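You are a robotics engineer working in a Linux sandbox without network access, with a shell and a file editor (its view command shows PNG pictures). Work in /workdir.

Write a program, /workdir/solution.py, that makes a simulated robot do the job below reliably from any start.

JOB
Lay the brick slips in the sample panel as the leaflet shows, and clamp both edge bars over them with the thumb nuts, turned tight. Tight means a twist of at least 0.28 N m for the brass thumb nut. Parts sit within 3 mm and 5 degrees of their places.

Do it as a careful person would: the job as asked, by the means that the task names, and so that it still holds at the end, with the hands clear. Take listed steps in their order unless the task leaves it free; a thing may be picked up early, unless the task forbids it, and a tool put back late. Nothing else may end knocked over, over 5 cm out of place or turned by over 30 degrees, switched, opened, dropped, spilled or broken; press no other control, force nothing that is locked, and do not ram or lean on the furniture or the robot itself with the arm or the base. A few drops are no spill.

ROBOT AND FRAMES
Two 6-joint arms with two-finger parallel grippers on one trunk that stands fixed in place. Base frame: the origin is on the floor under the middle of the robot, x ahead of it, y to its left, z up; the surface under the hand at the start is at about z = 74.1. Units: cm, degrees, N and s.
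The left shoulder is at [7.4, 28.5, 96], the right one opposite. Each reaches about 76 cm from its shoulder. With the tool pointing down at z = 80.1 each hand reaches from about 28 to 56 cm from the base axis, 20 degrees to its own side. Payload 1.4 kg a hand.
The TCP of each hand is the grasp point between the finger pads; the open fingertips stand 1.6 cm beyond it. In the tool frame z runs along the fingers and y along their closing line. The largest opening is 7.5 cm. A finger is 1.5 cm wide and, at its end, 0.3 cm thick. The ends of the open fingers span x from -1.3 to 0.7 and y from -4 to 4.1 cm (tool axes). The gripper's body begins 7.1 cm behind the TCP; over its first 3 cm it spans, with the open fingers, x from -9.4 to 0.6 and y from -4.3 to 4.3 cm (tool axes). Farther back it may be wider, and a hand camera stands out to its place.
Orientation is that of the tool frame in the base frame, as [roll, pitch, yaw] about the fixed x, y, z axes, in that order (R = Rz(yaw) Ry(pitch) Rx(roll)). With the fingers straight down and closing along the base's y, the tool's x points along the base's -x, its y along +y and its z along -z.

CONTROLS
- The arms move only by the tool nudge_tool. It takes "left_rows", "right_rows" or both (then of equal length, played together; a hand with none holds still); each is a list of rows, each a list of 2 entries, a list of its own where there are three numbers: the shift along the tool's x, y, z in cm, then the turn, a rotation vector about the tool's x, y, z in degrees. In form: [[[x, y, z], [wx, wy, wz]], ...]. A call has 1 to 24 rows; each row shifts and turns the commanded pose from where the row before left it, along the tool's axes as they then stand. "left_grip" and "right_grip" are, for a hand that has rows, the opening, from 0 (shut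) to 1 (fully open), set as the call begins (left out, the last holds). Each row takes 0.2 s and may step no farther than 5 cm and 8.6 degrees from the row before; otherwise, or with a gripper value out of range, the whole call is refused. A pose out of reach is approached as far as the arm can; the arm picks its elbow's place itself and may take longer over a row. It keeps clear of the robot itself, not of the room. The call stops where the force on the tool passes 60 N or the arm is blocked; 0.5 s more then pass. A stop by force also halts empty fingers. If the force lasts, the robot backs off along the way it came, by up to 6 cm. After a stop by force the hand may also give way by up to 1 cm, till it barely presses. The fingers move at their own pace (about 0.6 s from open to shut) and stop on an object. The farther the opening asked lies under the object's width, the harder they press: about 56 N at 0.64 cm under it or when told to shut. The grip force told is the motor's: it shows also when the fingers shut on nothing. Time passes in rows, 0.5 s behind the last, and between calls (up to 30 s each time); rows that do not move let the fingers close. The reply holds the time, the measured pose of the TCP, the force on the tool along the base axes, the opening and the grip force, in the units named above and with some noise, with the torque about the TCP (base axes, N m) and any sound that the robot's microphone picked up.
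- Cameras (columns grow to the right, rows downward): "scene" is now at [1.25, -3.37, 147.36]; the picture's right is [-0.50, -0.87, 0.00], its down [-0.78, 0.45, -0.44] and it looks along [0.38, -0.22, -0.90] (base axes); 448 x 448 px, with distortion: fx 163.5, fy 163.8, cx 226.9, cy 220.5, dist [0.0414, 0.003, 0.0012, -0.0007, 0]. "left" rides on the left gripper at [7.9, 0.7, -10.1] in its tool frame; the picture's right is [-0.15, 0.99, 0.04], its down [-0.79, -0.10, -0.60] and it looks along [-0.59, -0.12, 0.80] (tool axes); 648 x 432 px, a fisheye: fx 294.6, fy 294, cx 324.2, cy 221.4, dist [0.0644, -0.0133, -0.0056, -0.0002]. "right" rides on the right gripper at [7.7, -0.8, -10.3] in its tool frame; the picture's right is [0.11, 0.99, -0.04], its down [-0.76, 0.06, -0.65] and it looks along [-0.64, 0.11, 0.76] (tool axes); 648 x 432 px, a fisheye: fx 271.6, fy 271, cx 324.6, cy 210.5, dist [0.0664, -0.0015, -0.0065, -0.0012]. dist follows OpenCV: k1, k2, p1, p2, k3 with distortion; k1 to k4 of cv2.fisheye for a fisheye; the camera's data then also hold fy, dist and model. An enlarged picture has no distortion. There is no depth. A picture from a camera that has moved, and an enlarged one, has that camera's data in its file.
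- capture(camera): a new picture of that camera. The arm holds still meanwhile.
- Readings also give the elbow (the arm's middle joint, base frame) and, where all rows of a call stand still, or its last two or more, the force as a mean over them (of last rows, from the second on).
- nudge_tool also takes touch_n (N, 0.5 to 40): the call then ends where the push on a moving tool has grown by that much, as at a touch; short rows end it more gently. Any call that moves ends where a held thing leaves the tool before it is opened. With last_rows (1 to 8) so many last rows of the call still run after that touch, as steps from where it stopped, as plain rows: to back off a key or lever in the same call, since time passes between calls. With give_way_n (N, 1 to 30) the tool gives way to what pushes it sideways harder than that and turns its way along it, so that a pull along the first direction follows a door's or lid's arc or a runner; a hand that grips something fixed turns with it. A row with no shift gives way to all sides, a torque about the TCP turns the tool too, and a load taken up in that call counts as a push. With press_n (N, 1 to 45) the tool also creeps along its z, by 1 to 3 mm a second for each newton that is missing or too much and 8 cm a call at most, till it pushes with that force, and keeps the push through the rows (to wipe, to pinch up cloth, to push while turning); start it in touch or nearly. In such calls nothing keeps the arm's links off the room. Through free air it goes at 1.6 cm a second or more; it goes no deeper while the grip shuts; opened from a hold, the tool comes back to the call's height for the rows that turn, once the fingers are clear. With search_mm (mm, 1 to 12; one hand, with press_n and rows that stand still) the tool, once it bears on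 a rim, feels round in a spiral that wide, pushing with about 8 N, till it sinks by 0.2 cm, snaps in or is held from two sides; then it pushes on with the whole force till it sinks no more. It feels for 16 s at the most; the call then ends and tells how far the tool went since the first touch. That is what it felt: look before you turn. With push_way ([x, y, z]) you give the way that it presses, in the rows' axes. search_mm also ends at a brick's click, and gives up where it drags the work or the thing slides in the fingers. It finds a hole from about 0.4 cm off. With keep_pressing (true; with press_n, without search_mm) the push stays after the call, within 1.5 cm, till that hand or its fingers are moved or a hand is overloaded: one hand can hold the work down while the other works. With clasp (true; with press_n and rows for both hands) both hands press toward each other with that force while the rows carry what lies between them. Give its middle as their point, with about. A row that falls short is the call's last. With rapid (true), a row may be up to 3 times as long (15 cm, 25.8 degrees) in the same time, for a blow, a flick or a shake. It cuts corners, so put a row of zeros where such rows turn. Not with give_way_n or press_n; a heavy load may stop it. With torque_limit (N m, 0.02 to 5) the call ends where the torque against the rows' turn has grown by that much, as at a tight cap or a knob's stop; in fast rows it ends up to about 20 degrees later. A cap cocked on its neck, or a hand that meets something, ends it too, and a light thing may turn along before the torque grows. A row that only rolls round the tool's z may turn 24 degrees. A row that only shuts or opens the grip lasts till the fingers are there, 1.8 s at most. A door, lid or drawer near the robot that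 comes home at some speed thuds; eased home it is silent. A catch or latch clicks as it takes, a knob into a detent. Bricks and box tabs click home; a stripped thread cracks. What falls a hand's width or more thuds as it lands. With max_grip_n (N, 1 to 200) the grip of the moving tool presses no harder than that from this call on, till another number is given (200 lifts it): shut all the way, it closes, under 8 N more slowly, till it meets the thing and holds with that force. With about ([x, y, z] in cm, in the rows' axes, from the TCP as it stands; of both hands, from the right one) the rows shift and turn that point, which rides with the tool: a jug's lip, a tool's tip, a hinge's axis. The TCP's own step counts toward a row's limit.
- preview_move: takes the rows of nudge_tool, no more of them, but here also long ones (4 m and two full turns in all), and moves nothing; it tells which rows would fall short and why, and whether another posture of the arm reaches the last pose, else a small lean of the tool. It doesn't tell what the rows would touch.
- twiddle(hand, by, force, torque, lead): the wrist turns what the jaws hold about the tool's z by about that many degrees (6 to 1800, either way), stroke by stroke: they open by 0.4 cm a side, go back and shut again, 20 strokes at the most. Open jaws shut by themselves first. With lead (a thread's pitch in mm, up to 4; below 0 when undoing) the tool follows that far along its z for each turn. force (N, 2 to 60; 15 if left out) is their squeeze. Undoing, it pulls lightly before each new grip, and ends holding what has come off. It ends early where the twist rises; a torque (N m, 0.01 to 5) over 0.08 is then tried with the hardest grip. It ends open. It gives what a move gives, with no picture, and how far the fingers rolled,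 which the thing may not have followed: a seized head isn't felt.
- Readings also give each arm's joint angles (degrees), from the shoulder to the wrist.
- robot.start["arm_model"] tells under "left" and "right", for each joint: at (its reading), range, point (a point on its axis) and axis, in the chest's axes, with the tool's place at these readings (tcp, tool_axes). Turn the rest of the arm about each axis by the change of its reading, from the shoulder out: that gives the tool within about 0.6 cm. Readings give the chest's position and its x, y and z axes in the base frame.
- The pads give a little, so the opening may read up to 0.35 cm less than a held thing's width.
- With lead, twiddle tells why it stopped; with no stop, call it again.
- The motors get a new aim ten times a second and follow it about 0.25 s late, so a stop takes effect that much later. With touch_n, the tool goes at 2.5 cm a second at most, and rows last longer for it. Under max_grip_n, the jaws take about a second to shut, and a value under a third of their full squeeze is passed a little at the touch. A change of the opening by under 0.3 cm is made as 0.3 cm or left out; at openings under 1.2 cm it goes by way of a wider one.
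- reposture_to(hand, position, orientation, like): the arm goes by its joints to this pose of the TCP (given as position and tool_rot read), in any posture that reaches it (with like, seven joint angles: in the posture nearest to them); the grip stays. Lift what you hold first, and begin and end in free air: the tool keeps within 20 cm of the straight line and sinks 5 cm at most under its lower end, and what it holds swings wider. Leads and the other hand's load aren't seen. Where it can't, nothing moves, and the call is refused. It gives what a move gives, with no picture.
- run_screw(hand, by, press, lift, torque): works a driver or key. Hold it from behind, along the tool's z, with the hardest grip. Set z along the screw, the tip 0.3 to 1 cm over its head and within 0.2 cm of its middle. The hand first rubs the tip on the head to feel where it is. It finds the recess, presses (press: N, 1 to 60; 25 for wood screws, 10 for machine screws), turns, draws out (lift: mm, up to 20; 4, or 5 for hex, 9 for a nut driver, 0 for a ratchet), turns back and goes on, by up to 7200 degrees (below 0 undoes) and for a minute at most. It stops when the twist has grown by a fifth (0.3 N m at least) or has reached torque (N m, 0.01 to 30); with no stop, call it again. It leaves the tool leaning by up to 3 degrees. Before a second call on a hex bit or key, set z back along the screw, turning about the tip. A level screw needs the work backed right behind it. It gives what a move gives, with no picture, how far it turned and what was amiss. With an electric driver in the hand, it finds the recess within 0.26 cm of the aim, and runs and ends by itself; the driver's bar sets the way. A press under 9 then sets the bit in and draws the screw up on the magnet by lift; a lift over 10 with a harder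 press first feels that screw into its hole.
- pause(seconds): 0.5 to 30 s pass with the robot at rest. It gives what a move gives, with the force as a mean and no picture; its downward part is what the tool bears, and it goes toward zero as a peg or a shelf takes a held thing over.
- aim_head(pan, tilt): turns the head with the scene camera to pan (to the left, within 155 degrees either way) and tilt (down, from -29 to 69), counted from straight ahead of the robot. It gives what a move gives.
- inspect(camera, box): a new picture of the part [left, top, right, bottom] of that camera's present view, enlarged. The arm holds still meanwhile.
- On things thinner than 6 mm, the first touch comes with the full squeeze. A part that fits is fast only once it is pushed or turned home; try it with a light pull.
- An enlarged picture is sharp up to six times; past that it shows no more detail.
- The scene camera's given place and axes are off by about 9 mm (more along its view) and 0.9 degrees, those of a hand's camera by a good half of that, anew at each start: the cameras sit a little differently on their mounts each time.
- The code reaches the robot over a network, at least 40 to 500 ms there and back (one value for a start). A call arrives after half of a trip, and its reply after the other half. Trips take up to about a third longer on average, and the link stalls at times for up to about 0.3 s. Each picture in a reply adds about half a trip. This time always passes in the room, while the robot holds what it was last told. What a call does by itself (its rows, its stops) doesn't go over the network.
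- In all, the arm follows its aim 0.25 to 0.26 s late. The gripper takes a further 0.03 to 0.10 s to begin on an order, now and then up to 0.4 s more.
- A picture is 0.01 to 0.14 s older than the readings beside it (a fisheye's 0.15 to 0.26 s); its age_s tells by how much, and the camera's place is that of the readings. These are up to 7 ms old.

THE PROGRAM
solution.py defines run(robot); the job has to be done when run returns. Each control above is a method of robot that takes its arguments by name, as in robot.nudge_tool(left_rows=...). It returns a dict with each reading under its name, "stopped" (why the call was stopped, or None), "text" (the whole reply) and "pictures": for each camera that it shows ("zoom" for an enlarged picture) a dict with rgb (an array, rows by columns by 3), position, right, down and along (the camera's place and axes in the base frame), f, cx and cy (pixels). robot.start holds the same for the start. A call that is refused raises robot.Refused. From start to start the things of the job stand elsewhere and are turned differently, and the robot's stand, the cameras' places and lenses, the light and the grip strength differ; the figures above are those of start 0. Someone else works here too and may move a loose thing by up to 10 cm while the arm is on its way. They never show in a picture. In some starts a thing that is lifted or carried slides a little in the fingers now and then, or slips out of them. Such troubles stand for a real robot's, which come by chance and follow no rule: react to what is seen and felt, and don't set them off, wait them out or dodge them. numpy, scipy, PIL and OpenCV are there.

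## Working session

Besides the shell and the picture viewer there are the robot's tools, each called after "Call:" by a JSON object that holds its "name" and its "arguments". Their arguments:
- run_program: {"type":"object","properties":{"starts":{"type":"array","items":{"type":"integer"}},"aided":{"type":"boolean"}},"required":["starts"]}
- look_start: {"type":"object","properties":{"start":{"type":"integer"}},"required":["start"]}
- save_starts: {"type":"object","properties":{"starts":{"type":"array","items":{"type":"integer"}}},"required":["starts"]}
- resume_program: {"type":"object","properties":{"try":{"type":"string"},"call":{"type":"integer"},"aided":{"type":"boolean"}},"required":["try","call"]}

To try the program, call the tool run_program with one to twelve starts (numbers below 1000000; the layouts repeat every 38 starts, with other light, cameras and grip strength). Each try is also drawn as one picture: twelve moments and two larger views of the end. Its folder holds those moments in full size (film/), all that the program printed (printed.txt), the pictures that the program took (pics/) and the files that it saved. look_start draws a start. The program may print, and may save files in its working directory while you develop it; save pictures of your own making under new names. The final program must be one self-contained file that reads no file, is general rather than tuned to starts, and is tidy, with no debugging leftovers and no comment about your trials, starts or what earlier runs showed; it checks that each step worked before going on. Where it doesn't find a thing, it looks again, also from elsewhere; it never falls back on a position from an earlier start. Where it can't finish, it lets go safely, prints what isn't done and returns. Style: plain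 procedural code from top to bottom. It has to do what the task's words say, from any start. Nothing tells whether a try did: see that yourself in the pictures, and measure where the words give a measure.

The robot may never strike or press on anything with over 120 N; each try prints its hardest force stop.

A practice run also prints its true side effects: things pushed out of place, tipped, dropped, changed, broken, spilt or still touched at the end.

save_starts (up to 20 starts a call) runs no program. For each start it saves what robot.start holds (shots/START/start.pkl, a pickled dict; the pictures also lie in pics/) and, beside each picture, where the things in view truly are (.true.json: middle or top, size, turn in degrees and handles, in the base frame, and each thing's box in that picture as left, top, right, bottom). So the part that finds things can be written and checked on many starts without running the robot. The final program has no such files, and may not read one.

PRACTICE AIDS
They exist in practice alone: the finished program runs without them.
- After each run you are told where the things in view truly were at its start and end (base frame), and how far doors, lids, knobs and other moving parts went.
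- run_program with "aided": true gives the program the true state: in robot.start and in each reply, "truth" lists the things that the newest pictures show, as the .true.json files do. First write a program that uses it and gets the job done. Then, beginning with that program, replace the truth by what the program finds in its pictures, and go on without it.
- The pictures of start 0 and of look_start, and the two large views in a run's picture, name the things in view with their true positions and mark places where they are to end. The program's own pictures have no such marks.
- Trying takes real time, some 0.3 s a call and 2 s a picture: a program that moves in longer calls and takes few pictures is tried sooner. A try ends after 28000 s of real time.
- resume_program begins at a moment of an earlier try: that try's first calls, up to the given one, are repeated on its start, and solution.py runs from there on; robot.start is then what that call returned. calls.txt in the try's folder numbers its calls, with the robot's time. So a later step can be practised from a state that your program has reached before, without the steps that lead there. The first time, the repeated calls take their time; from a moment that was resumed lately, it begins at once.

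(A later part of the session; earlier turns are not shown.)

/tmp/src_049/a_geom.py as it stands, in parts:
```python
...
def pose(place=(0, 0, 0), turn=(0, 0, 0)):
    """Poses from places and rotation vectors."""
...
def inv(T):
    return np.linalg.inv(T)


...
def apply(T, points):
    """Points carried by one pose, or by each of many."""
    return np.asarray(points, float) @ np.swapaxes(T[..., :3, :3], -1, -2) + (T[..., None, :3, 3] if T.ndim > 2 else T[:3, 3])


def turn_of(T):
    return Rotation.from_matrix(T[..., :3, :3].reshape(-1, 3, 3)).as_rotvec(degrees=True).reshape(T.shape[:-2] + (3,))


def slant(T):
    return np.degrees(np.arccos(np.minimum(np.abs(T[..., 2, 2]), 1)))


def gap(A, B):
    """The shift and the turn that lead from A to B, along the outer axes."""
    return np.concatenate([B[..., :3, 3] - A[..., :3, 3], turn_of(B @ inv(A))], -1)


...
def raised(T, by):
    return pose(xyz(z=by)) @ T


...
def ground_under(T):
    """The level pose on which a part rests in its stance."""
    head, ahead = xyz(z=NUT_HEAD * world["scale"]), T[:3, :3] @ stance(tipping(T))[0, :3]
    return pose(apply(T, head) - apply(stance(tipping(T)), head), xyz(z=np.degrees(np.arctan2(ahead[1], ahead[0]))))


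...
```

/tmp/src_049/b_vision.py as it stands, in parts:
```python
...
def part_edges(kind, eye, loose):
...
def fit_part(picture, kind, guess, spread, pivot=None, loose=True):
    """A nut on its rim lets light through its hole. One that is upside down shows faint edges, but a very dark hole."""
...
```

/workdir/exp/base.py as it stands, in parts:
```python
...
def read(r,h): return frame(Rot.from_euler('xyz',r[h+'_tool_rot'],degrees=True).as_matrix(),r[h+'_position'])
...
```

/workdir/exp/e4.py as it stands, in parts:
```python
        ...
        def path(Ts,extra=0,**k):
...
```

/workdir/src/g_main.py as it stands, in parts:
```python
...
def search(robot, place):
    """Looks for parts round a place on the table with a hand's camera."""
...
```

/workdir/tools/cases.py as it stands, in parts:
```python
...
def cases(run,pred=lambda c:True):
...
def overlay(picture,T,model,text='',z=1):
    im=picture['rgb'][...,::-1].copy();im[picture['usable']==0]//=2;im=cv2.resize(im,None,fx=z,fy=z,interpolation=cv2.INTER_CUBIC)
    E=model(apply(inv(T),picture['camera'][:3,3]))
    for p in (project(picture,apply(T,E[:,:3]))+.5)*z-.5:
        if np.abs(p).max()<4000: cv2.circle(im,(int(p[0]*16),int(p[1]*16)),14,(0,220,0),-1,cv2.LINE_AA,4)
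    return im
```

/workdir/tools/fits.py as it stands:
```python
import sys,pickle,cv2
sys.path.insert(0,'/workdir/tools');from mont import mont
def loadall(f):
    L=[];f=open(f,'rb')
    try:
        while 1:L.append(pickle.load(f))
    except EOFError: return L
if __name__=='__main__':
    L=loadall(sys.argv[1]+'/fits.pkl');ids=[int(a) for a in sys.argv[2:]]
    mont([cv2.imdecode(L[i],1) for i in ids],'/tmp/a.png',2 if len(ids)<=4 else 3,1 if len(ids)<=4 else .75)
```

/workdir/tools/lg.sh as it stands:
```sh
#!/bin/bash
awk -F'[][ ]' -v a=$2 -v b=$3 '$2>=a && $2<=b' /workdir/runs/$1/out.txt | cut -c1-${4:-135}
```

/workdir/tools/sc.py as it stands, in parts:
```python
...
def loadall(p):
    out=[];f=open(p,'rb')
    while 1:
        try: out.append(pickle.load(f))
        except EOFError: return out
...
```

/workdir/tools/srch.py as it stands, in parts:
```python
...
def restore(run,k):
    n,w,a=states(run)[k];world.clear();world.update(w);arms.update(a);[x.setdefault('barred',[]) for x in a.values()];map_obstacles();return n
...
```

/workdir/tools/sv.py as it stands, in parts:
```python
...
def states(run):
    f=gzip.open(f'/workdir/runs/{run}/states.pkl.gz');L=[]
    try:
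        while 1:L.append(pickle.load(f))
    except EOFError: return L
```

```bash
cd /workdir && cat src/d_plan.py
```

```text
# ---------------------------------------------------------------- free space

# Maps of the table have x along their rows and y along their columns.
MAP_CORNER, MAP_CELL, MAP_SHAPE = np.array([-10.0, -100.0]), 0.4, (280, 440)
# The robot's trunk, and two corners of its plate, which overhangs the table.
TRUNK = np.array([(x, y, z) for x in (-10, 13.5) for y in (-40.5, 40.5) for z in (70, 92)])
TRUNK_PLATE = (-10, -45.4, 77.5), (17.1, 45.4, 85)
# The front, side and top of the zone that the controller keeps the arms out of, and its underside.
TRUNK_ZONE, TRUNK_ZONE_FLOOR = np.array([16.3, 44.6, 87.5]), 78
TRAVEL_HEIGHT = 8.5


def map_points():
    return MAP_CORNER + MAP_CELL * np.moveaxis(np.indices(MAP_SHAPE), 0, -1)


def map_value(grid, points):
    cell = np.clip(np.round((points[..., :2] - MAP_CORNER) / MAP_CELL).astype(int), 0, np.array(MAP_SHAPE) - 1)
    return grid[cell[..., 0], cell[..., 1]]


def map_patch(points):
    """The cells under a convex body."""
    cells = np.int32(np.round((points[:, :2] - MAP_CORNER) / MAP_CELL))[:, ::-1]
    return cv2.fillConvexPoly(np.zeros(MAP_SHAPE, np.uint8), cv2.convexHull(np.ascontiguousarray(cells)), 1) > 0


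def disc(radius):
    return cv2.getStructuringElement(cv2.MORPH_ELLIPSE, (2 * round(radius) + 1,) * 2)


def heights_of(bodies):
    return np.max([map_patch(body) * (body[:, 2].max() - table_height()) for body in bodies], 0)


def panel_heights():
    return heights_of([apply(world["panel"] @ T, corners(kind)) for kind, T in panel_solids() + [("panel", np.eye(4))]])


def map_obstacles(without=None):
    """Maps the height of everything over the table, as it is and with a margin round it."""
    loose = [apply(part["pose"], corners(part["kind"])) for part in world["parts"] if part is not without]
    shoulders = [shoulder(hand) + xyz((-4, 4, 4, -4), (-4, -4, 4, 4), 4) for hand in SIDE]
    heights = np.maximum(heights_of(loose + shoulders + [TRUNK]), np.maximum(world["clutter"], panel_heights() if "panel" in world else 0))
    world["heights"], world["heights with margin"] = heights, cv2.dilate(heights, disc(1.6 / MAP_CELL))
    world["room"] = (cv2.distanceTransform(np.uint8(heights == 0), cv2.DIST_L2, 5) - 0.5) * MAP_CELL


def room_round(kind, T):
    """How far a part at each of these poses would be from the nearest other thing."""
    x, y, _ = corners(kind)[2]
    footprint = xyz(*np.meshgrid(np.linspace(-x, x, int(2 + 1.3 * x)), np.linspace(-y, y, int(2 + y)))).reshape(-1, 3)
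    return map_value(world["room"], apply(T, footprint)).min(-1)


def finger_points(opening):
    outline = [(0.6, 0.3, 1.6), (-0.8, 0.3, 1.5), (-2.0, 0.2, -0.3), (0.7, 0.5, 0), (-3.9, 0.3, -3.4), (0.7, 2.0, -4.7)]
    return np.array([(x, way * (y + opening / 2), z) for way in (-1, 1) for x, y, z in outline])


def body_points(hand, T, joints, opening):
    """The outermost points of the camera (four), the gripper and the wrist's motors, for each hand pose."""
    gripper = [(x, way * y, z) for x in (-9.4, -4.4, 0.6) for way in (-1, 1) for y, z in ((opening / 2 + 2.55, -5), (4.3, -7.3))]
    gripper += [(1.5, 0, -4), (1.2, 0, -8), (2.5, 0, -19)]
    camera = [arms[hand]["mount"][:3, 3] + (x, y, z) for x, z in ((0.9, 0.7), (2.4, -1.2)) for y in (-1.2, 1.2)]
    motors = [(-11, y, z) for y, z in ((0, 3), (0, -3), (3, 0), (-3, 0))] + [(x, y, z) for x, z in ((-5, 0), (-4, -8), (4, -8), (4, 2)) for y in (-4, 4)]
    wrist = pose(apply(T, [-WRIST_TO_TCP])[:, 0], xyz(z=-SIDE[hand] * joints[:, 0])) @ pose(turn=xyz(y=joints[:, 1:4].sum(1)))
    return np.concatenate([apply(T, camera + gripper), apply(wrist, motors)], 1)


def room_to_trunk(hand, joints, opening, sink):
    """How far the hand, as its joints read, stays out of the zone round the trunk."""
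    T = link_poses(hand, joints)[-1]
    points = np.concatenate([body_points(hand, T, joints, opening), apply(T, finger_points(opening))], 1)
    beyond = xyz(points[..., 0], np.abs(points[..., 1]), points[..., 2] - sink) - TRUNK_ZONE
    beyond[:, :4] += 1
    return np.maximum(beyond.max(-1), TRUNK_ZONE_FLOOR - points[..., 2]).min(-1)


def strain(hand, T, opening=FULL_OPENING, sink=0.5):
    """How awkward each hand pose is: infinite where it is out of reach or would touch something.
    The arm may have to be commanded lower by sink."""
    joints, spare = readings_for(hand, T)
    read_and_true = np.array([joints, joints + joint_errors(arms[hand]["errors"], joints)])
    leeway = np.minimum(read_and_true - JOINT_RANGE[:, 0], JOINT_RANGE[:, 1] - read_and_true).min((0, -1))
    fine = (spare > 0.25) & (leeway > 2)
    cost = np.full(spare.shape, np.inf)
    T, joints, spare, leeway = T[fine], joints[fine], spare[fine], leeway[fine]
    fingers, body = apply(T, finger_points(opening)), body_points(hand, T, joints, opening)
    finger_room = (fingers[..., 2] - map_value(world["heights"], fingers)).min(-1) - table_height()
    body_room = (body[..., 2] - map_value(world["heights with margin"], body)).min(-1) - table_height()
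    near, trunk_room = T[:, 0, 3] < 36, np.full(len(T), 9.0)
    trunk_room[near] = room_to_trunk(hand, joints[near], opening, sink)
    awkward = (4 * np.exp(-spare) + 3 * np.exp(-leeway / 6) + np.maximum(spare - 30, 0) / 4
               + 6 * np.exp(-np.abs(body_room) / 1.2) + 7 * np.exp(-np.abs(trunk_room)))
    for barred in arms[hand]["barred"]:
        unlike = (((T - barred) / [0.35, 0.35, 0.35, 6]) ** 2).sum((1, 2))
        awkward = np.where(unlike < 0.4, np.inf, np.maximum(awkward, 15 * np.exp(-unlike)))
    cost[fine] = np.where((finger_room > -0.25) & (body_room > 0.8) & (trunk_room > 0.3), awkward, np.inf)
    return cost


def tip_pose(place, yaw=0, tilt=0, roll=0):
    """The hand with its fingertips at a place, pointing ahead along yaw by tilt from straight down."""
    return pose(place, xyz(z=yaw)) @ pose(turn=-xyz(y=tilt)) @ pose(turn=xyz(z=roll)) @ DOWN @ pose(-FINGERTIP)


def to_polar(hand, T):
    """A hand pose as seen from the shoulder: bearing, radius, height and turn from straight down."""
    tip = apply(T, FINGERTIP) - shoulder(hand)
    bearing = np.degrees(np.arctan2(tip[1], tip[0]))
    return np.r_[bearing, length(tip[:2]), tip[2], turn_of(pose(turn=(0, 0, -bearing)) @ T @ DOWN)]


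def from_polar(hand, polar):
    swing = pose(shoulder(hand), xyz(z=polar[..., 0]))
    return swing @ pose(xyz(polar[..., 1], 0, polar[..., 2]), polar[..., 3:]) @ DOWN @ pose(-FINGERTIP)


def tip_height(T):
    return (T @ np.r_[FINGERTIP, 1])[..., 2] - table_height()


def in_reach(hand, T):
    """A hand pose in free air, drawn toward the shoulder where the arm would run out of stretch."""
    short = np.maximum(np.clip(0.2 * (tip_height(T) - 3), 0, 1.2) - readings_for(hand, T)[1], 0)
    toward = (shoulder(hand) - T[..., :3, 3]) * [1, 1, 0]
    return pose(toward * (short / length(toward))[..., None]) @ T


def lifted(hand, T):
    """A hand pose raised to the height for travel."""
    return in_reach(hand, raised(T, np.maximum(TRAVEL_HEIGHT - tip_height(T), 0)))


def sweep(hand, stops):
    """Closely spaced hand poses through stops given in polar form."""
    legs = []
    for start, end in zip(stops, stops[1:]):
        count = int(1 + length((end - start) / [3.5, 3, 2, 7, 7, 7]))
        legs.append(start + (end - start) * np.arange(1, count + 1)[:, None] / count)
    return from_polar(hand, np.vstack(legs))


def route(hand, start, goal, opening):
    """A free way from one hand pose to another: up, round the shoulder, and down."""
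    first, last = to_polar(hand, lifted(hand, start)), to_polar(hand, lifted(hand, goal))
    detours = [[]]
    for rise in (0, 6):
        for radius in (48, 40, 32, 25):
            for upright in (1, 0):
                detours.append([np.r_[end[0], radius, max(first[2], last[2]) + rise, end[3:] * upright] for end in (first, last)])
    costs = []
    for detour in detours:
        strains = strain(hand, sweep(hand, [first] + detour + [last]), opening)
        tight_start = np.isfinite(strains).argmax()
        costs.append(100 * tight_start + (strains[tight_start:] + 1).sum())
    if min(costs) > 1000:
        raise Trouble("there is no free way for the arm")
    return sweep(hand, [to_polar(hand, start), first] + detours[np.argmin(costs)] + [last, to_polar(hand, goal)])


# ---------------------------------------------------------------- choosing grips

# How far the fingertips go below a part's top, and where along it they may hold it. A long slip
# is held toward the end nearer the hand's camera, so that this end stays in view.
GRIP_DEPTH = {"yellow slip": 0.9, "red slip": 0.9, "half slip": 0.8, "edge bar": 0.75, "thumb nut": 1.15}
GRIP_PLACES = {"yellow slip": (3.2, 4.5), "red slip": (3.2, 4.5), "half slip": (0.5, -1.5, 2.5),
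               "edge bar": (0.5, -1.5, 2.5), "thumb nut": (0,)}
# Tilted farther than this, the shut fingers touch with their slippery backs instead of their pads.
PAD_TILT = 43


def variety(count):
    """Chance costs, which make a step go another way after it has failed."""
    return world["chance"].uniform(0, min(world["failures"], 3), count)


def grips_for(kind):
    """Hand poses in a part's frame, and how poor a grip each is."""
    turns, tilts = (0, 180), (-20, -10, 0, 10, 18, 25, 31, 36)
    if kind == "thumb nut":
        turns, tilts = np.arange(0, 360, 15), tilts + (40, 44, 47, 50)
    turn, tilt, place = (a.ravel() for a in np.meshgrid(turns, tilts, GRIP_PLACES[kind]))
    tip = xyz(-place, 0, SIZE[kind][2] - GRIP_DEPTH[kind]) * world["scale"] + xyz(z=0.5 * np.abs(np.sin(np.radians(tilt))))
    return pose(turn=xyz(z=turn)) @ tip_pose(tip, 0, tilt), (tilt / 20) ** 2 + 0.5 * np.abs(place - GRIP_PLACES[kind][0])


def same_looks(kind):
    """The turns that leave a part as it was."""
    return pose(turn=xyz(z=np.arange(0, 360, 15 if kind == "thumb nut" else 180)))


def opening_for(kind):
    return min(size_of(kind)[1] + 1.5, FULL_OPENING)


def grip_strain(hand, T, opening, sink=0.5):
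    """The strain of going down to hand poses from the height for travel."""
    cost = strain(hand, T, opening, sink)
    cost[cost < np.inf] += 0.5 * strain(hand, lifted(hand, T[cost < np.inf]), opening)
    return cost


def seat_strain(hand, kind, seats, grips):
    """For each grip: the least strain of seating the part with it, and the seat and pose for that."""
    choices = [(seat, seat_pose(seat) @ turn) for seat in seats for turn in same_looks(kind)]
    hands = raised(world["panel"] @ np.array([T for _, T in choices])[:, None] @ grips, 1.0)
    costs = grip_strain(hand, hands, size_of(kind)[1])
    if kind == "thumb nut":
        for swing in (-25, 25):
            costs += strain(hand, hands @ pose(turn=(0, 0, swing)), size_of(kind)[1])
        costs[:, slant(grips) > 1] = np.inf
    # Each arm takes the seats on its own side first.
    costs += np.array([[-0.15 * SIDE[hand] * (world["panel"][:3, :3] @ T[:3, 3])[1]] for _, T in choices])
    return costs.min(0), [choices[i] for i in costs.argmin(0)]


def free_spots(kind, turn_step=30):
    """Poses on the bare table where a part can be put down for a new grip."""
    x, y, turn = (a.ravel() for a in np.meshgrid(np.arange(20, 62, 3), np.arange(-66, 45, 3), np.arange(0, 360, turn_step)))
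    spots = pose(xyz(x, y, table_height()), xyz(z=turn))
    return spots[(room_round(kind, spots) > 1.8) & map_value(world["table"], apply(spots, corners(kind))).all(1)]


def righting_grips(tip):
    """Hand poses round a nut that lies tipped over, in its frame, and how poor a grip each is.
    Only those straight across its head are good."""
    turns = (0, 180) if tip == 180 else np.add.outer((0, 90, 180, 270), (-20, 0, 20))
    turn, tilt = (a.ravel() for a in np.meshgrid(turns, (-30, 0, 25, 45)))
    hands = tip_pose(apply(stance(tip), xyz(z=NUT_HEAD * world["scale"])), turn, tilt) @ pose((0, 0, 0.55))
    too_low = 0.2 - apply(hands, finger_points(0))[..., 2].min(1)
    return inv(stance(tip)) @ raised(hands, np.maximum(too_low, 0)), 9 * (turn % 180 != 0)


def plan_righting(part):
    """The next move for a nut on its rim or upside down. It is taken with the hand tilted one way
    and put down with the hand tilted the other way, or first put where a hand can do that."""
    kind, tip, opening = part["kind"], tipping(part["pose"]), opening_for(part["kind"])
    (grips, poor), turns, spots = righting_grips(tip), same_looks(kind)[:1 if tip == 90 else None], free_spots(kind)
    there = {(hand, by): grip_strain(hand, spots[:, None] @ stance(tip - by) @ grips, opening) + poor for hand in SIDE for by in (0, 75)}
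    onward = np.min([(there[hand, 0] + there[hand, 75].min(0)).min(1) for hand in SIDE], 0) + 6
    remote = 0.05 * length(spots[:, :3, 3] - part["pose"][:3, 3]) + 6 / room_round(kind, spots) + variety(len(spots))
    plans = []
    for (hand, by), put in there.items():
        take = grip_strain(hand, part["pose"] @ turns[:, None] @ grips, opening) + variety(len(grips))
        total = take.min(0) + put + remote[:, None] + (poor if by else onward[:, None])
        spot, best = np.unravel_index(total.argmin(), total.shape)
        turn = turns[take[:, best].argmin()]
        plans.append((total[spot, best], hand, turn @ grips[best], None, spots[spot] @ stance(tip - by) @ inv(turn)))
    return min(plans, key=lambda plan: plan[0])


def plan_move(part, away_from=None):
    """The best next move for a part, straight to a seat or to a spot from which it can be seated:
    (cost, hand, grip, seat or None, pose there). With away_from, it only makes room for that part."""
    kind = part["kind"]
    map_obstacles(part)
    if tipping(part["pose"]):
        return plan_righting(part)
    grips, poor = grips_for(kind)
    take, put, plans = {}, {}, []
    for hand in SIDE:
        take[hand] = poor + grip_strain(hand, part["pose"] @ grips, opening_for(kind)) + variety(len(grips)) + variety(1)
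        put[hand], where = seat_strain(hand, kind, open_seats(kind), grips)
        best = np.argmin(take[hand] + put[hand] + poor)
        plans.append(((take[hand] + put[hand] + poor)[best], hand, grips[best], *where[best]))
    spots = free_spots(kind, 360 if kind == "thumb nut" else 30)
    if away_from:
        plans, spots = [(np.inf, None, None, None, None)], spots[length(spots[:, :3, 3] - away_from["pose"][:3, 3]) > 30]
    if min(plan[0] for plan in plans) > 6 and len(spots) and np.isfinite(list(take.values())).any():
        there = {hand: grip_strain(hand, spots[:, None] @ grips, opening_for(kind)) for hand in SIDE}
        onward = np.min([(there[hand] + 2 * poor + put[hand]).min(1) for hand in SIDE], 0)
        by_second_spot = [(there[hand] + poor + (there[hand] + onward[:, None]).min(0)).min(1) + 6 for hand in SIDE]
        onward = np.min([onward] + by_second_spot, 0) + 0.03 * length(spots[:, :3, 3] - part["pose"][:3, 3])
        for hand in SIDE:
            total = take[hand] + there[hand] + onward[:, None] + 6
            spot, best = np.unravel_index(total.argmin(), total.shape)
            plans.append((total[spot, best], hand, grips[best], None, spots[spot]))
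    return min(plans, key=lambda plan: plan[0])


def best_press(hand, part, shift):
    """The least strain of drawing a part along, and the hand's pose in the part's frame for that.
    The fingertips press ahead of the middle, so that the part trails straight."""
    size, way = size_of(part["kind"]), shift @ part["pose"][:3, :3]
    foremost = way * ((size[:2] / 2 - 1.2) / (np.abs(way[:2]) + 1e-9)).min()
    bearing = to_polar(hand, tip_pose(part["pose"][:3, 3]))[0]
    ahead, yaw, tilt, roll = (a.ravel() for a in np.meshgrid((0.25, 1), (bearing, 0), (-30, -15, 0, 15, 30, PAD_TILT, 50, 58, 64), np.arange(-105, 106, 15)))
    presses = tip_pose(apply(part["pose"], ahead[:, None] * foremost + xyz(z=size[2])), yaw, tilt, roll)
    cost = sum(grip_strain(hand, pose(share * shift) @ presses, 0, 3) for share in (0, 0.5, 1)) / 3
    cost += ahead + (tilt / 40) ** 2 + 5 * (tilt > PAD_TILT) + (roll / 120) ** 2 + variety(len(cost))
    return cost.min(), inv(part["pose"]) @ presses[cost.argmin()]


def plan_slide(part):
    """The first stroke of sliding a part, under the shut fingers, to where it can be gripped:
    (cost, hand, the hand's pose in the part's frame, shift)."""
    kind, start = part["kind"], part["pose"]
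    map_obstacles(part)

    def strokes(step, lengths):
        angle, far = np.meshgrid(np.radians(np.arange(0, 360, step)), lengths)
        return xyz(far * np.cos(angle), far * np.sin(angle)).reshape(-1, 3)

    def tightness(before, shifts):
        way = pose(before[:, None] + shifts[:, None] * np.linspace(0.1, 1, 10)[:, None]) @ start
        room = room_round(kind, way)
        free = (room.min(1) > min(0.5, room_round(kind, start) - 0.1)) & (room[:, -1] > 0.5)
        on_table = way[:, -1, 0, 3] > min(start[0, 3] - 0.1, 22)
        return np.where(free & on_table, length(shifts) * (0.15 + 0.5 * np.exp(-room).mean(1)), np.inf)

    first, second = strokes(6, (1.5, 3, 5, 8, 11, 15, 19, 23, 28)), strokes(45, (0, 3, 6, 10))[7:]
    cost = tightness(0 * first, first)
    first, cost = np.repeat(first[cost < np.inf], len(second), 0), np.repeat(cost[cost < np.inf], len(second))
    second = np.resize(second, first.shape)
    cost = cost + tightness(first, second) + 0.7 * second.any(1) + variety(len(cost))
    first, second, cost = first[cost < np.inf], second[cost < np.inf], cost[cost < np.inf]
    ends, index = np.unique(np.round((first + second) / [1, 2, 1]) * [1, 2, 1], axis=0, return_inverse=True)
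    grips, poor = grips_for(kind)
    there = (pose(ends) @ start)[:, None] @ grips[poor < 2]
    cost += np.min([(grip_strain(hand, there, opening_for(kind) + 1) + poor[poor < 2]).min(1) for hand in SIDE], 0)[index]

    plans = [(np.inf, None, None, None)]
    for _ in range(30):
        if not np.isfinite(cost).any():
            break
        best = cost.argmin()
        shift = first[best] * min(1, 12 / length(first[best]))
        for hand in SIDE:
            effort, press = best_press(hand, part, shift)
            plans.append((effort + cost[best], hand, press, shift))
        cost[length(first - first[best]) < 0.1 * length(first[best])] = np.inf
    return min(plans, key=lambda plan: plan[0])
```

```bash
cd /workdir && grep -H "left the tool\|not in the fingers\|sits badly" runs/0[3-5]*/out.txt | grep -v "in seat_one\|in seat_load" | cut -c1-150; ls -d runs/0[4-5]*| wc -l; python3 tools/fits.py runs/056_start101 293 296 300 301
```

```text
runs/030_start0/out.txt:[51 t928] STOP nudge_tool stopped in row 24 (right hand): the held thing left the tool; the commanded pose is now the measured
runs/030_start0/out.txt:[54 t939] STOP nudge_tool stopped in row 15 (right hand): the held thing left the tool; the commanded pose is now the measured
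runs/033_start2/out.txt:[94 t204] TROUBLE in line_up the yellow slip sits badly in the fingers
runs/033_start2/out.txt:[125 t264] TROUBLE in line_up the yellow slip sits badly in the fingers
runs/033_start3/out.txt:[83 t177] TROUBLE in pick_up the yellow slip sits badly in the fingers
runs/036_start17/out.txt:[463 t753] STOP nudge_tool stopped in row 9 (left hand): the held thing left the tool; the commanded pose is now the measured
runs/038_start12/out.txt:[435 t875] STOP nudge_tool stopped in row 7 (right hand): the held thing left the tool; the commanded pose is now the measure
runs/038_start33/out.txt:[366 t574] TROUBLE in set_down the thumb nut is not in the fingers
runs/038_start33/out.txt:[367 t574] STOP nudge_tool stopped in row 1 (right hand): the held thing left the tool; the commanded pose is now the measure
runs/038_start6/out.txt:[444 t858] STOP nudge_tool stopped in row 6 (right hand): the held thing left the tool; the commanded pose is now the measured
runs/042_start10/out.txt:[567 t860] TROUBLE in screw_on the thumb nut is not in the fingers
runs/046_start10/out.txt:[187 t1157] STOP nudge_tool stopped in row 5 (right hand): the held thing left the tool; the commanded pose is now the measur
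runs/046_start10/out.txt:[188 t1157] TROUBLE in pick_up the thumb nut is not in the fingers
runs/047_start10/out.txt:[181 t1136] TROUBLE in pick_up the thumb nut is not in the fingers
runs/047_start10/out.txt:[254 t1268] TROUBLE in pick_up the thumb nut is not in the fingers
runs/049_start19/out.txt:[791 t1487] TROUBLE in pick_up the thumb nut is not in the fingers
runs/051_start25/out.txt:[684 t1303] TROUBLE in screw_on the thumb nut is not in the fingers
runs/056_start101/out.txt:[473 t766] STOP nudge_tool stopped in row 2 (right hand): the held thing left the tool; the commanded pose is now the measur
runs/056_start101/out.txt:[475 t767] TROUBLE in line_up the edge bar is not in the fingers
65
```

View /tmp/a.png

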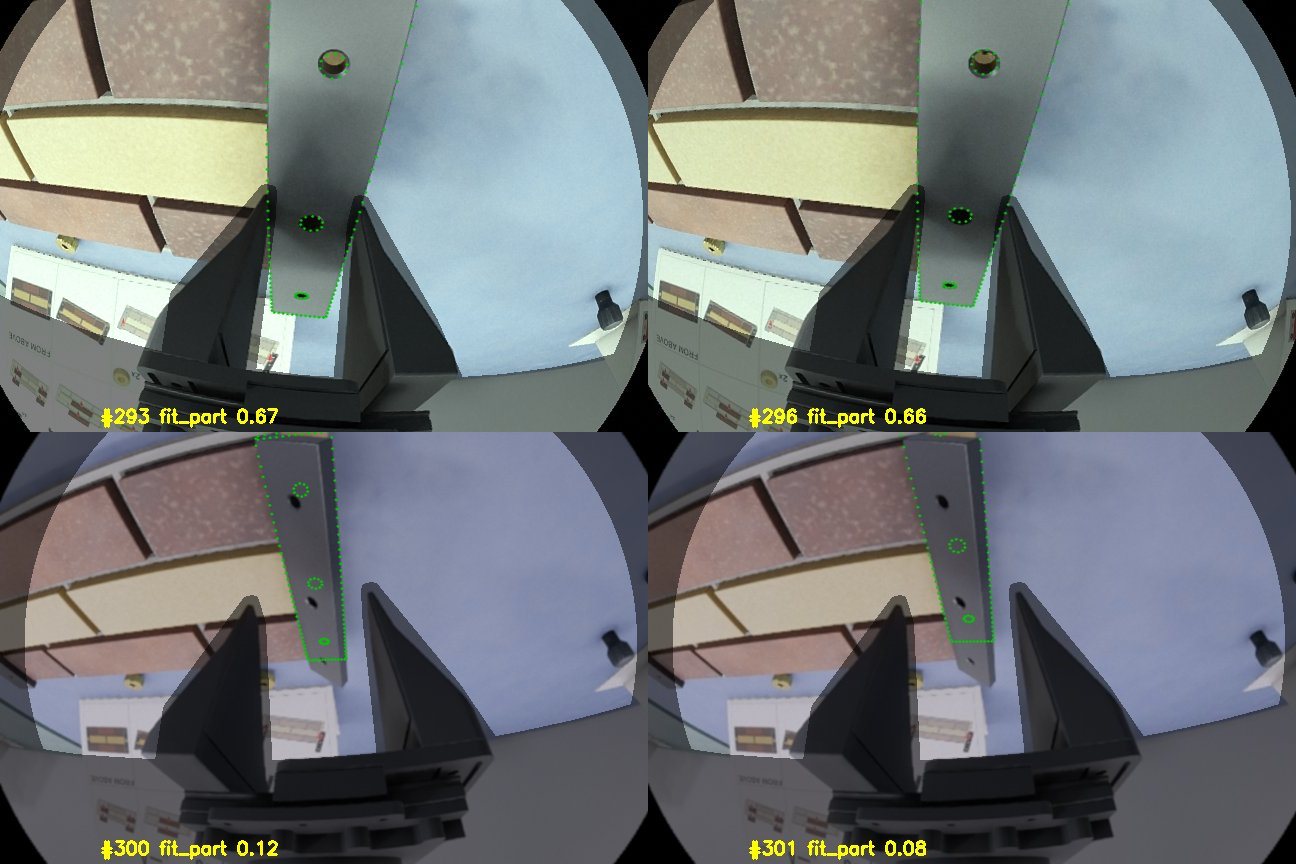

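```bash
cd /workdir && cat tools/replay.py tools/srch.py; sed -n 1,110p src/a_geom.py
```

```text
exec(open('/workdir/tools/srch.py').read())
import re
for r in sys.argv[1:]:
    L=scene(r);restore(r,0);world.update({"nuts' turn":False,'parts':[]})
    S=[(int(m[1]),eval(m[2])) for l in open(f'/workdir/runs/{r}/out.txt') if (m:=re.match(r'\[(\d+) t\d+\] SURVEY (\[.*?\])',l))]
    g=[int(l[1:].split()[0]) for l in open(f'/workdir/runs/{r}/out.txt') if 'GAUGED' in l][0]
    for n,seats in S:
        if n<g: continue
        pics=[e['pic'] for e in L if n-4<e['n']<=n]
        head_view=lambda rb: plan_view([dict(q,camera=world['head error']@q['camera']) for q in map(prepared,pics)])
        world['seated']={s:seat_pose(s) for s in seats};map_obstacles();survey(None)
        if world["nuts' turn"]:
            v=head_view(None)
            for lf in world['leaflets']: blot(v,lf,3)
            print(r,n,len(seats),[p['pose'][:2,3] for p in world['parts']],'stray',[(round(a,2),T[:2,3]) for a,_,T in stray_nuts(v)])
exec(open('/workdir/tools/sv.py').read())
import json
def loadpic(run,name):
    j=json.load(open(f'/workdir/runs/{run}/pics/{name}.json'));j['rgb']=cv2.imread(f'/workdir/runs/{run}/pics/{name}.png')[...,::-1].copy();return j
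class Fake:
    def __init__(s,p): s.p=p
    def capture(s,camera): return {'pictures':{camera:s.p}}
def restore(run,k):
    n,w,a=states(run)[k];world.clear();world.update(w);arms.update(a);[x.setdefault('barred',[]) for x in a.values()];map_obstacles();return n
def put_arm(run,name):
    s=int(run.split('start')[1]);st=pickle.load(open(f'/workdir/shots/{s}/start.pkl','rb'));h=name.split('_')[1]
    note(h,st);m=inv(arms[h]['read'])@prepared(st['pictures'][h])['camera']
    p=loadpic(run,name);read=prepared(p)['camera']@inv(m);arms[h].update(read=read,joints=joints_for(h,read)[0],opening=7.5,trail=0)
    return h,Fake(p)
def hview(run,name):
    h,r=put_arm(run,name);view=plan_view([look(r,h)])
    rows, columns = np.indices(view["usable"].shape)
    view["usable"][np.hypot(columns - view["cx"], rows - view["cy"]) > 1.4 * view["f"]] = 0
    for leaflet in world["leaflets"]: blot(view, leaflet, 3)
    return view
def dbg(view,kind):
    maps, colour = edge_maps(view), colours(view)
    least_clear, least_score, least_seen, least_coloured = SIGNS[kind]
    coloured, edges = has_colour(kind, colour) & (view["usable"] > 0), part_edges(kind, FAR_ABOVE, False)
    where = (cv2.blur(np.float32(coloured), (13, 13))[::2, ::2] > 0.7 * least_coloured)
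    for guess in best_places(maps, edges, np.arange(0, 1 if kind == "thumb nut" else 180, 3), where, least_clear)[:5]:
        T, score = fit(view, guess, lambda _: edges, (0.4, 0.4, 0.5, 0, 0, 2 * (kind != "thumb nut")))
        seen = share(view, view["usable"], kind, T)
        print('  ',T[:3,3],'%.0f'%heading(T),'score %.2f seen %.2f col %.2f'%(score,seen,share(view, coloured, kind, T)/max(seen,.01)),np.median(sample(colour,top_pixels(view,kind,T)).reshape(-1,3),0))
    im=view['rgb'][...,::-1].copy();im[view['usable']==0]//=2;im2=im.copy();im2[coloured]=(0,255,0)
    c=int(view['cx']);return np.hstack([i[330:80:-1,c+170:c-170:-1] for i in (im,im2)])
"""Lays the brick slips in the sample panel and clamps the edge bars with the thumb nuts.

The head camera finds the panel and the parts. Each arm is then calibrated on the panel with its
own camera, which also guides every grip and every placing and checks the result.
Units are cm and degrees; a pose is a 4 x 4 matrix. A part's own frame lies in the middle of its
underside, with x along its length.
"""
from contextlib import suppress

import cv2
import numpy as np
from scipy.optimize import least_squares
from scipy.spatial.transform import Rotation

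# The kit at scale 1. Its true scale is measured.
SIZE = {"yellow slip": (19.4, 5.7, 1.5), "red slip": (19.4, 5.7, 1.5), "half slip": (9.2, 5.7, 1.5),
        "edge bar": (20.0, 3.8, 1.0), "thumb nut": (2.6, 2.6, 1.5),
        "panel": (45.2, 20.8, 1.86), "rail": (2.32, 20.8, 2.6)}
RAIL_X, STUD_X, POCKET_RIM, POCKET_PLAY = 21.46, 21.2, 1.6, 0.14
# A nut's knurled head stands on a collar: the collar's radius and height, and the height of the head's middle.
COLLAR_RADIUS, COLLAR_HEIGHT, NUT_HEAD = 0.78, 0.5, 1.0
# The leaflet's steps in their order: part, place on the panel, turn.
SEATS = ([("yellow slip", (x, 0, 1.1), 0) for x in (-10.2, 10.2)]
         + [("red slip", (0, y, 1.1), 0) for y in (-6.7, 6.7)]
         + [("half slip", (x, y, 1.1), 0) for x in (-15.3, 15.3) for y in (-6.7, 6.7)]
         + [("edge bar", (x, 0, 2.6), 90) for x in (-STUD_X, STUD_X)]
         + [("thumb nut", (x, 0, 3.6), 0) for x in (-STUD_X, STUD_X)])
KINDS = list(dict.fromkeys(kind for kind, _, _ in SEATS))

# The robot.
ROUGH_TABLE_HEIGHT = 74.1  # only a first guess: the head camera measures it
SIDE = {"left": 1, "right": -1}
JOINT_RANGE = np.array([[-148, 173], [-37, 118], [2, 175], [-88, 88], [2, 178], [-118, 118]])
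WRIST_TO_TCP = np.array([4.4, 0, 16.63])
FINGERTIP = np.array([0, 0, 1.6])
FULL_OPENING = 7.5
BASE_PLAY = 0.14
PAD_GIVE = 0.04
JOINT_DRAG = np.array([0.18, 0.52, 0.1, 0.23, 0.21, 0.33])
JOINT_GIVE = np.degrees(1 / np.array([80, 80, 80, 10, 10, 10]))  # degrees for each N m
DOWN = np.diag([-1.0, 1.0, -1.0, 1.0])

# What is known of the room and of each arm; run() fills both.
world = {}
arms = {}


class Trouble(Exception):
    """A step did not work."""


# ---------------------------------------------------------------- geometry

def pose(place=(0, 0, 0), turn=(0, 0, 0)):
    """Poses from places and rotation vectors."""
    place, turn = np.broadcast_arrays(np.asarray(place, float), np.asarray(turn, float))
    T = np.zeros(place.shape[:-1] + (4, 4))
    T[..., :3, :3] = Rotation.from_rotvec(np.radians(turn.reshape(-1, 3))).as_matrix().reshape(place.shape + (3,))
    T[..., :3, 3] = place
    T[..., 3, 3] = 1
    return T


def xyz(x=0, y=0, z=0):
    return np.stack(np.broadcast_arrays(x, y, z), -1).astype(float)


def inv(T):
    return np.linalg.inv(T)


def length(v):
    return np.linalg.norm(v, axis=-1)


def apply(T, points):
    """Points carried by one pose, or by each of many."""
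    return np.asarray(points, float) @ np.swapaxes(T[..., :3, :3], -1, -2) + (T[..., None, :3, 3] if T.ndim > 2 else T[:3, 3])


def turn_of(T):
    return Rotation.from_matrix(T[..., :3, :3].reshape(-1, 3, 3)).as_rotvec(degrees=True).reshape(T.shape[:-2] + (3,))


def slant(T):
    return np.degrees(np.arccos(np.minimum(np.abs(T[..., 2, 2]), 1)))


def gap(A, B):
    """The shift and the turn that lead from A to B, along the outer axes."""
    return np.concatenate([B[..., :3, 3] - A[..., :3, 3], turn_of(B @ inv(A))], -1)


def is_within(miss, across, height, turn):
    return length(miss[:2]) < across and abs(miss[2]) < height and length(miss[3:]) < turn


def stepped(T, step):
    """T after a shift and a turn as gap() gives them."""
    return pose(T[..., :3, 3] + step[..., :3], step[..., 3:]) @ pose(-T[..., :3, 3]) @ T


def raised(T, by):
    return pose(xyz(z=by)) @ T


def size_of(kind):
    return np.array(SIZE[kind]) * world["scale"]
```

```bash
cd /workdir && sed -n 110,175p src/a_geom.py; cat > /tmp/t1.py <<'E'
exec(open('/workdir/tools/srch.py').read())
r='056_start101';print([s[0] for s in states(r)]);restore(r,-6)
print(sorted(os.listdir(f'/workdir/runs/{r}/pics'))[-62:-50] if 0 else [x for x in os.listdir(f'/workdir/runs/{r}/pics') if x.startswith('54')])
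E
python3 -c "import os;exec(open('/tmp/t1.py').read())"; ls runs/056_start101/pics | tail -70 | grep png | tr '\n' ' '
```

```text
def corners(kind, margin=0.0):
    """The corners of a part's box: four below, then four on top."""
    x, y, z = size_of(kind) * [0.5, 0.5, 1] + [margin, margin, 0]
    return np.array([(a * x, b * y, c * z) for c in (0, 1) for a, b in ((-1, -1), (1, -1), (1, 1), (-1, 1))])


def stance(tip):
    """A nut that rests tipped over by this angle, with the middle of its head over the origin."""
    radius, _, height = np.multiply(SIZE["thumb nut"], (0.5, 0.5, 1))
    profile = np.array([(COLLAR_RADIUS, 0, 0), (radius, 0, COLLAR_HEIGHT), (radius, 0, height)]) * world["scale"]
    T = pose(turn=(0, tip, 0)) @ pose((0, 0, -NUT_HEAD * world["scale"]))
    return raised(T, -apply(T, profile)[:, 2].min())


def tipping(T):
    """How far a part is tipped over, to the nearest quarter turn."""
    return 90 * round(np.degrees(np.arccos(np.clip(T[2, 2], -1, 1))) / 90)


def ground_under(T):
    """The level pose on which a part rests in its stance."""
    head, ahead = xyz(z=NUT_HEAD * world["scale"]), T[:3, :3] @ stance(tipping(T))[0, :3]
    return pose(apply(T, head) - apply(stance(tipping(T)), head), xyz(z=np.degrees(np.arctan2(ahead[1], ahead[0]))))


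def seat_pose(seat):
    """A seat in the panel's frame."""
    _, place, turn = SEATS[seat]
    return pose(np.array(place) * world["scale"], (0, 0, turn))


def open_seats(kind):
    return [seat for seat in range(len(SEATS)) if SEATS[seat][0] == kind and seat not in world["seated"]]


def loose_parts(kind):
    return [part for part in world["parts"] if part["kind"] == kind]


def is_missing(kind):
    return len(loose_parts(kind)) < len(open_seats(kind))


def forget(part):
    world["parts"] = [other for other in world["parts"] if other is not part]


def table_height():
    return world["table height"]


# ---------------------------------------------------------------- the arm's kinematics

def shoulder(hand):
    return np.array([6.0, 30.0 * SIDE[hand], 96.0])


def link_poses(hand, joints):
    """The poses of the six joints and, last, of the tool."""
    side = SIDE[hand]
    links = ((shoulder(hand), (0, 0, -side)), ((2, 0, 0), (0, 1, 0)), ((0, 0, 26.4), (0, 1, 0)),
             ((-6, 0, 24.5), (0, 1, 0)), ((0, 0, 7.4), (-side, 0, 0)), ((0, 0, 0), (0, 0, -side)))
    angles = joints - [0, 0, 0, 0, 90, 0]
    chain = [np.eye(4)]
    for i, (offset, axis) in enumerate(links):
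[67, 105, 153, 202, 243, 285, 324, 372, 382, 418, 453, 541, 575, 590, 597, 601]
['542_left.png', '542_left.json', '548_right.png', '548_right.json']
559_right.png 561_right.png 566_left.png 571_right.png 574_right.png 579_left.png 582_zoom.png 583_zoom.png 584_zoom.png 585_zoom.png 588_right.png 595_left.png 597_left.png 602_zoom.png 603_zoom.png 604_zoom.png 605_zoom.png 608_right.png 615_left.png 620_right.png 624_left.png 629_right.png 631_right.png 633_right.png 635_right.png 639_right.png 642_right.png 650_zoom.png 651_zoom.png 652_zoom.png 653_zoom.png 654_zoom.png 655_zoom.png 656_zoom.png 657_zoom.png 
```

```bash
cd /workdir && cat tools/cases.py | head -30
```

```text
import sys,glob,cv2,pickle,os;sys.path.insert(0,'/workdir/tools');from fits import loadall;from mont import mont
exec(''.join(open(f).read() for f in sorted(glob.glob('/workdir/src/[a-g]_*.py'))))
np.set_printoptions(suppress=True, precision=2, linewidth=170)
def cases(run,pred=lambda c:True):
    run='/workdir/runs/'+run;ix=run+'/index.pkl'
    if not os.path.exists(ix):
        pickle.dump({cv2.imread(f)[100:300:20,200:400:20,::-1].tobytes():f for f in glob.glob(run+'/pics/*.png') if 'left' in f or 'right' in f},open(ix,'wb'))
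    I=pickle.load(open(ix,'rb'))
    for c in loadall(run+'/cases.pkl'):
        if pred(c) and c['key'] in I:
            rgb=cv2.imread(I[c['key']])[...,::-1].copy()
            c['pic']=dict(c['meta'],rgb=rgb,channels=channels(rgb),usable=cv2.imdecode(c['usable'],0));world.update(scale=c['scale'],seated=c['seated']);yield c
def overlay(picture,T,model,text='',z=1):
    im=picture['rgb'][...,::-1].copy();im[picture['usable']==0]//=2;im=cv2.resize(im,None,fx=z,fy=z,interpolation=cv2.INTER_CUBIC)
    E=model(apply(inv(T),picture['camera'][:3,3]))
    for p in (project(picture,apply(T,E[:,:3]))+.5)*z-.5:
        if np.abs(p).max()<4000: cv2.circle(im,(int(p[0]*16),int(p[1]*16)),14,(0,220,0),-1,cv2.LINE_AA,4)
    return im
```

```bash
cd /workdir && cat > /tmp/t1.py <<'E'
exec(open('/workdir/tools/cases.py').read())
r='056_start101';C={c['i']:c for c in cases(r,lambda c:c['i'] in(296,298))}
held=C[296]['T'];print(held[:3,3],turn_of(held));pic=C[298]['pic']
G=ground_under(held);print(G[:3,3]);ims=[]
for name,g in (('drop',raised(G,73.6+2.7-G[2,3])),('drop+',pose((1.5,-1,0))@raised(G,73.6+2.7-G[2,3])),('search',C[298]['guess'])):
  for roll,up in ((0,0),(0,1.5),(-20,.7),(20,.7)):
    for w in (1,1.6,2.5):
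        T,s=fit_part(pic,'edge bar',raised(g,up)@pose(turn=(roll,0,0)),w*np.array([.8,.8,.31,4,4,3]))
        print(name,roll,up,w,'%.2f'%s,apply(T,(0,0,.53)),'%.0f'%slant(T))
        ims.append((s,T))
s,T=max(ims,key=lambda x:x[0]);cv2.imwrite('/tmp/a.png',overlay(pic,T,lambda e:part_edges('edge bar',e,True)))
E
python3 /tmp/t1.py
```

```text
[45.13  1.67 78.43] [  3.71   0.02 176.69]
[45.18  1.67 78.43]
drop 0 0 1 0.16 [45.36  1.46 76.64] 9
drop 0 0 1.6 0.28 [45.37  1.3  76.94] 33
drop 0 0 2.5 0.19 [45.51  0.65 76.41] 9
drop 0 1.5 1 0.30 [45.84  1.23 77.31] 8
drop 0 1.5 1.6 0.30 [45.4   1.19 78.09] 4
drop 0 1.5 2.5 0.20 [46.1   1.53 77.04] 9
drop -20 0.7 1 0.57 [45.32  1.34 77.89] 38
drop -20 0.7 1.6 0.40 [45.73  1.31 77.85] 38
drop -20 0.7 2.5 0.58 [45.27  1.36 78.02] 39
drop 20 0.7 1 0.20 [45.7   1.19 77.15] 23
drop 20 0.7 1.6 0.15 [46.02  1.25 75.92] 27
drop 20 0.7 2.5 0.09 [48.57  1.13 75.82] 26
drop+ 0 0 1 0.26 [45.42  1.26 76.67] 31
drop+ 0 0 1.6 0.16 [45.61  1.35 76.14] 8
drop+ 0 0 2.5 0.19 [45.32  1.51 76.69] 11
drop+ 0 1.5 1 0.28 [45.29  0.59 78.48] 2
drop+ 0 1.5 1.6 0.30 [45.88  0.57 77.34] 7
drop+ 0 1.5 2.5 0.57 [45.22  1.33 78.17] 39
drop+ -20 0.7 1 0.57 [45.32  1.34 77.9 ] 38
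drop+ -20 0.7 1.6 0.57 [45.3   1.34 77.95] 38
drop+ -20 0.7 2.5 0.57 [45.29  1.35 77.96] 38
drop+ 20 0.7 1 0.23 [45.78  0.5  77.51] 17
drop+ 20 0.7 1.6 0.29 [45.87  1.18 76.91] 12
drop+ 20 0.7 2.5 0.31 [45.87  1.18 76.87] 11
search 0 0 1 0.10 [40.07  1.76 76.79] 4
search 0 0 1.6 0.11 [40.19  1.74 76.77] 4
search 0 0 2.5 0.12 [45.41  1.31 75.84] 5
search 0 1.5 1 0.21 [42.93  1.9  78.1 ] 13
search 0 1.5 1.6 0.28 [44.12  1.29 77.59] 12
search 0 1.5 2.5 0.15 [45.77  1.36 76.08] 4
search -20 0.7 1 0.12 [42.3   1.48 77.63] 36
search -20 0.7 1.6 0.16 [41.79  1.52 77.88] 38
search -20 0.7 2.5 0.13 [43.63  1.41 77.64] 37
search 20 0.7 1 0.13 [42.38  1.47 76.68] 33
search 20 0.7 1.6 0.17 [43.11  1.56 77.05] 40
search 20 0.7 2.5 0.14 [44.56  1.42 76.43] 34
```

View /tmp/a.png

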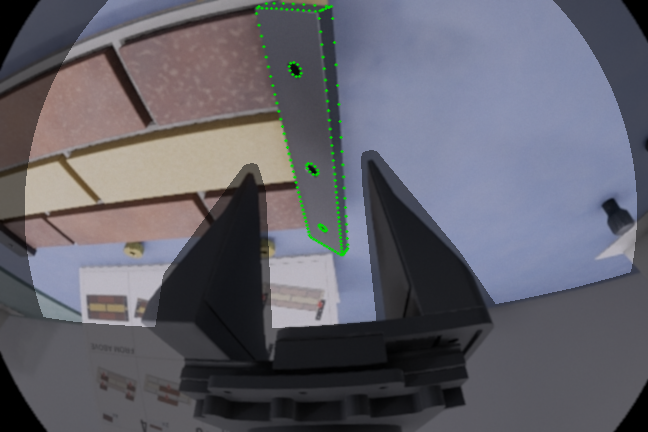

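```bash
cd /workdir && cat > /tmp/t2.py <<'E'
exec(open('/workdir/tools/cases.py').read())
import re
for run in sorted(glob.glob('/workdir/runs/04[289]*')+glob.glob('/workdir/runs/05[146]*')):
    if not os.path.exists(run+'/cases.pkl'): continue
    G={}
    for c in loadall(run+'/cases.pkl'):
        if c['up']=='sight_load': G.setdefault(c['key'],[]).append(c)
    for g in G.values():
        b=max(g,key=lambda c:c['s']);p=b['pivot'];d=gap(pose(p),inv(b['guess'])@b['T']@pose(p))
        if b['s']>g[0]['s']+.2 and (abs(d[2])>.3 or abs(d[0])>.6) and b['kind']!='thumb nut': print(run.split('/')[-1],b['i'],b['kind'],'%.2f %.2f'%(g[0]['s'],b['s']),d)
Z={}
for f in glob.glob('/workdir/runs/05[146]*/out.txt')+glob.glob('/workdir/runs/04[89]*/out.txt'):
    for l in open(f):
        if m:=re.search(r'PICKED \w+ (.*?) \d+ vs plan \[(.*?)\]',l): Z.setdefault(m[1],[]).append(float(m[2].split()[2]))
for k,z in Z.items(): print(k,len(z),np.percentile(z,[0,5,50,95,100]))
E
python3 /tmp/t2.py; tools/lg.sh 056_start101 455 462 | grep -v fit#
```

```text
042_start9 273 edge bar 0.12 0.57 [-0.22 -0.05 -0.52  0.11 17.13  0.11]
048_start1 209 half slip 0.46 0.68 [ 0.02 -0.01 -0.32  0.01 -2.55 -0.52]
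048_start1 288 edge bar 0.37 0.69 [ 0.15  0.   -0.36 -0.02  0.03 -0.38]
048_start17 227 half slip 0.32 0.83 [-0.11 -0.01 -0.38 -0.13  1.95  0.11]
049_start19 292 edge bar 0.26 0.67 [ 0.01  0.   -0.4  -0.02  0.88  0.04]
049_start22 314 edge bar 0.28 0.61 [-0.02  0.01 -0.31  0.01 -0.57 -0.02]
051_start19 181 half slip 0.19 0.79 [ 0.15 -0.04  0.31  0.03 -0.43 -0.03]
051_start27 290 edge bar 0.19 0.61 [ 0.11  0.01 -0.4  -0.07  0.44 -0.38]
051_start35 281 half slip 0.44 0.64 [ 0.12 -0.1   0.34  0.22 -2.32 -0.21]
051_start36 264 edge bar 0.36 0.67 [ 0.02  0.01 -0.38 -0.09  0.61 -0.03]
054_start101 268 half slip 0.35 0.63 [ 0.04  0.   -0.33  0.12 -1.12 -0.12]
054_start101 293 edge bar 0.32 0.63 [ 0.11  0.   -0.41 -0.    0.47 -0.01]
054_start60 258 half slip 0.23 0.46 [-0.69  0.   -0.34 -0.5   0.49 -0.11]
056_start101 296 edge bar 0.24 0.66 [ 0.13 -0.01 -0.39  0.08 -2.38 -0.66]
056_start133 129 yellow slip 0.27 0.47 [ 0.06 -0.   -0.34 -0.16 -0.97 -0.15]
056_start133 207 half slip 0.32 0.66 [ 0.    0.01 -0.33  0.09  3.43 -0.18]
056_start178 197 half slip 0.37 0.70 [ 0.07  0.01 -0.74  0.11 -5.13  0.01]
056_start178 234 half slip 0.28 0.70 [ 0.08 -0.01  0.48 -0.   -0.23 -0.24]
yellow slip 82 [-0.63 -0.1   0.04  0.25  0.5 ]
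red slip 87 [-0.35 -0.1   0.1   0.47  0.65]
half slip 167 [-0.37 -0.19  0.15  0.53  0.72]
edge bar 87 [-0.16 -0.06  0.08  0.28  0.48]
thumb nut 130 [-0.27 -0.11  0.12  0.46  0.56]
[455 t744]   travel right 2 [ 28.12 -32.1   81.53] [-10.  -1. 142.  36.  98.  90.]
[457 t746]   move [-0.03  0.    0.08 -0.13 -0.09 -0.82] lead [0.02 0.1  0.11] [-0.1, 0.8, 1.2]
[459 t748]   move [ 0.03  0.02 -0.07 -0.03  0.08  0.49] lead [ 0.06 -0.    0.04] [-0.9, -2.1, 3.0]
[461 t752]   move [ 0.71 -0.16  0.51 -0.31 -1.27 -0.08] lead [ 0.75 -0.07  0.58] [1.6, 0.1, -6.2]
[462 t752] PICKED right edge bar 4 vs plan [-0.08 -0.   -0.09  0.07 -0.29  0.44] open 3.96 4.033333333333333
```

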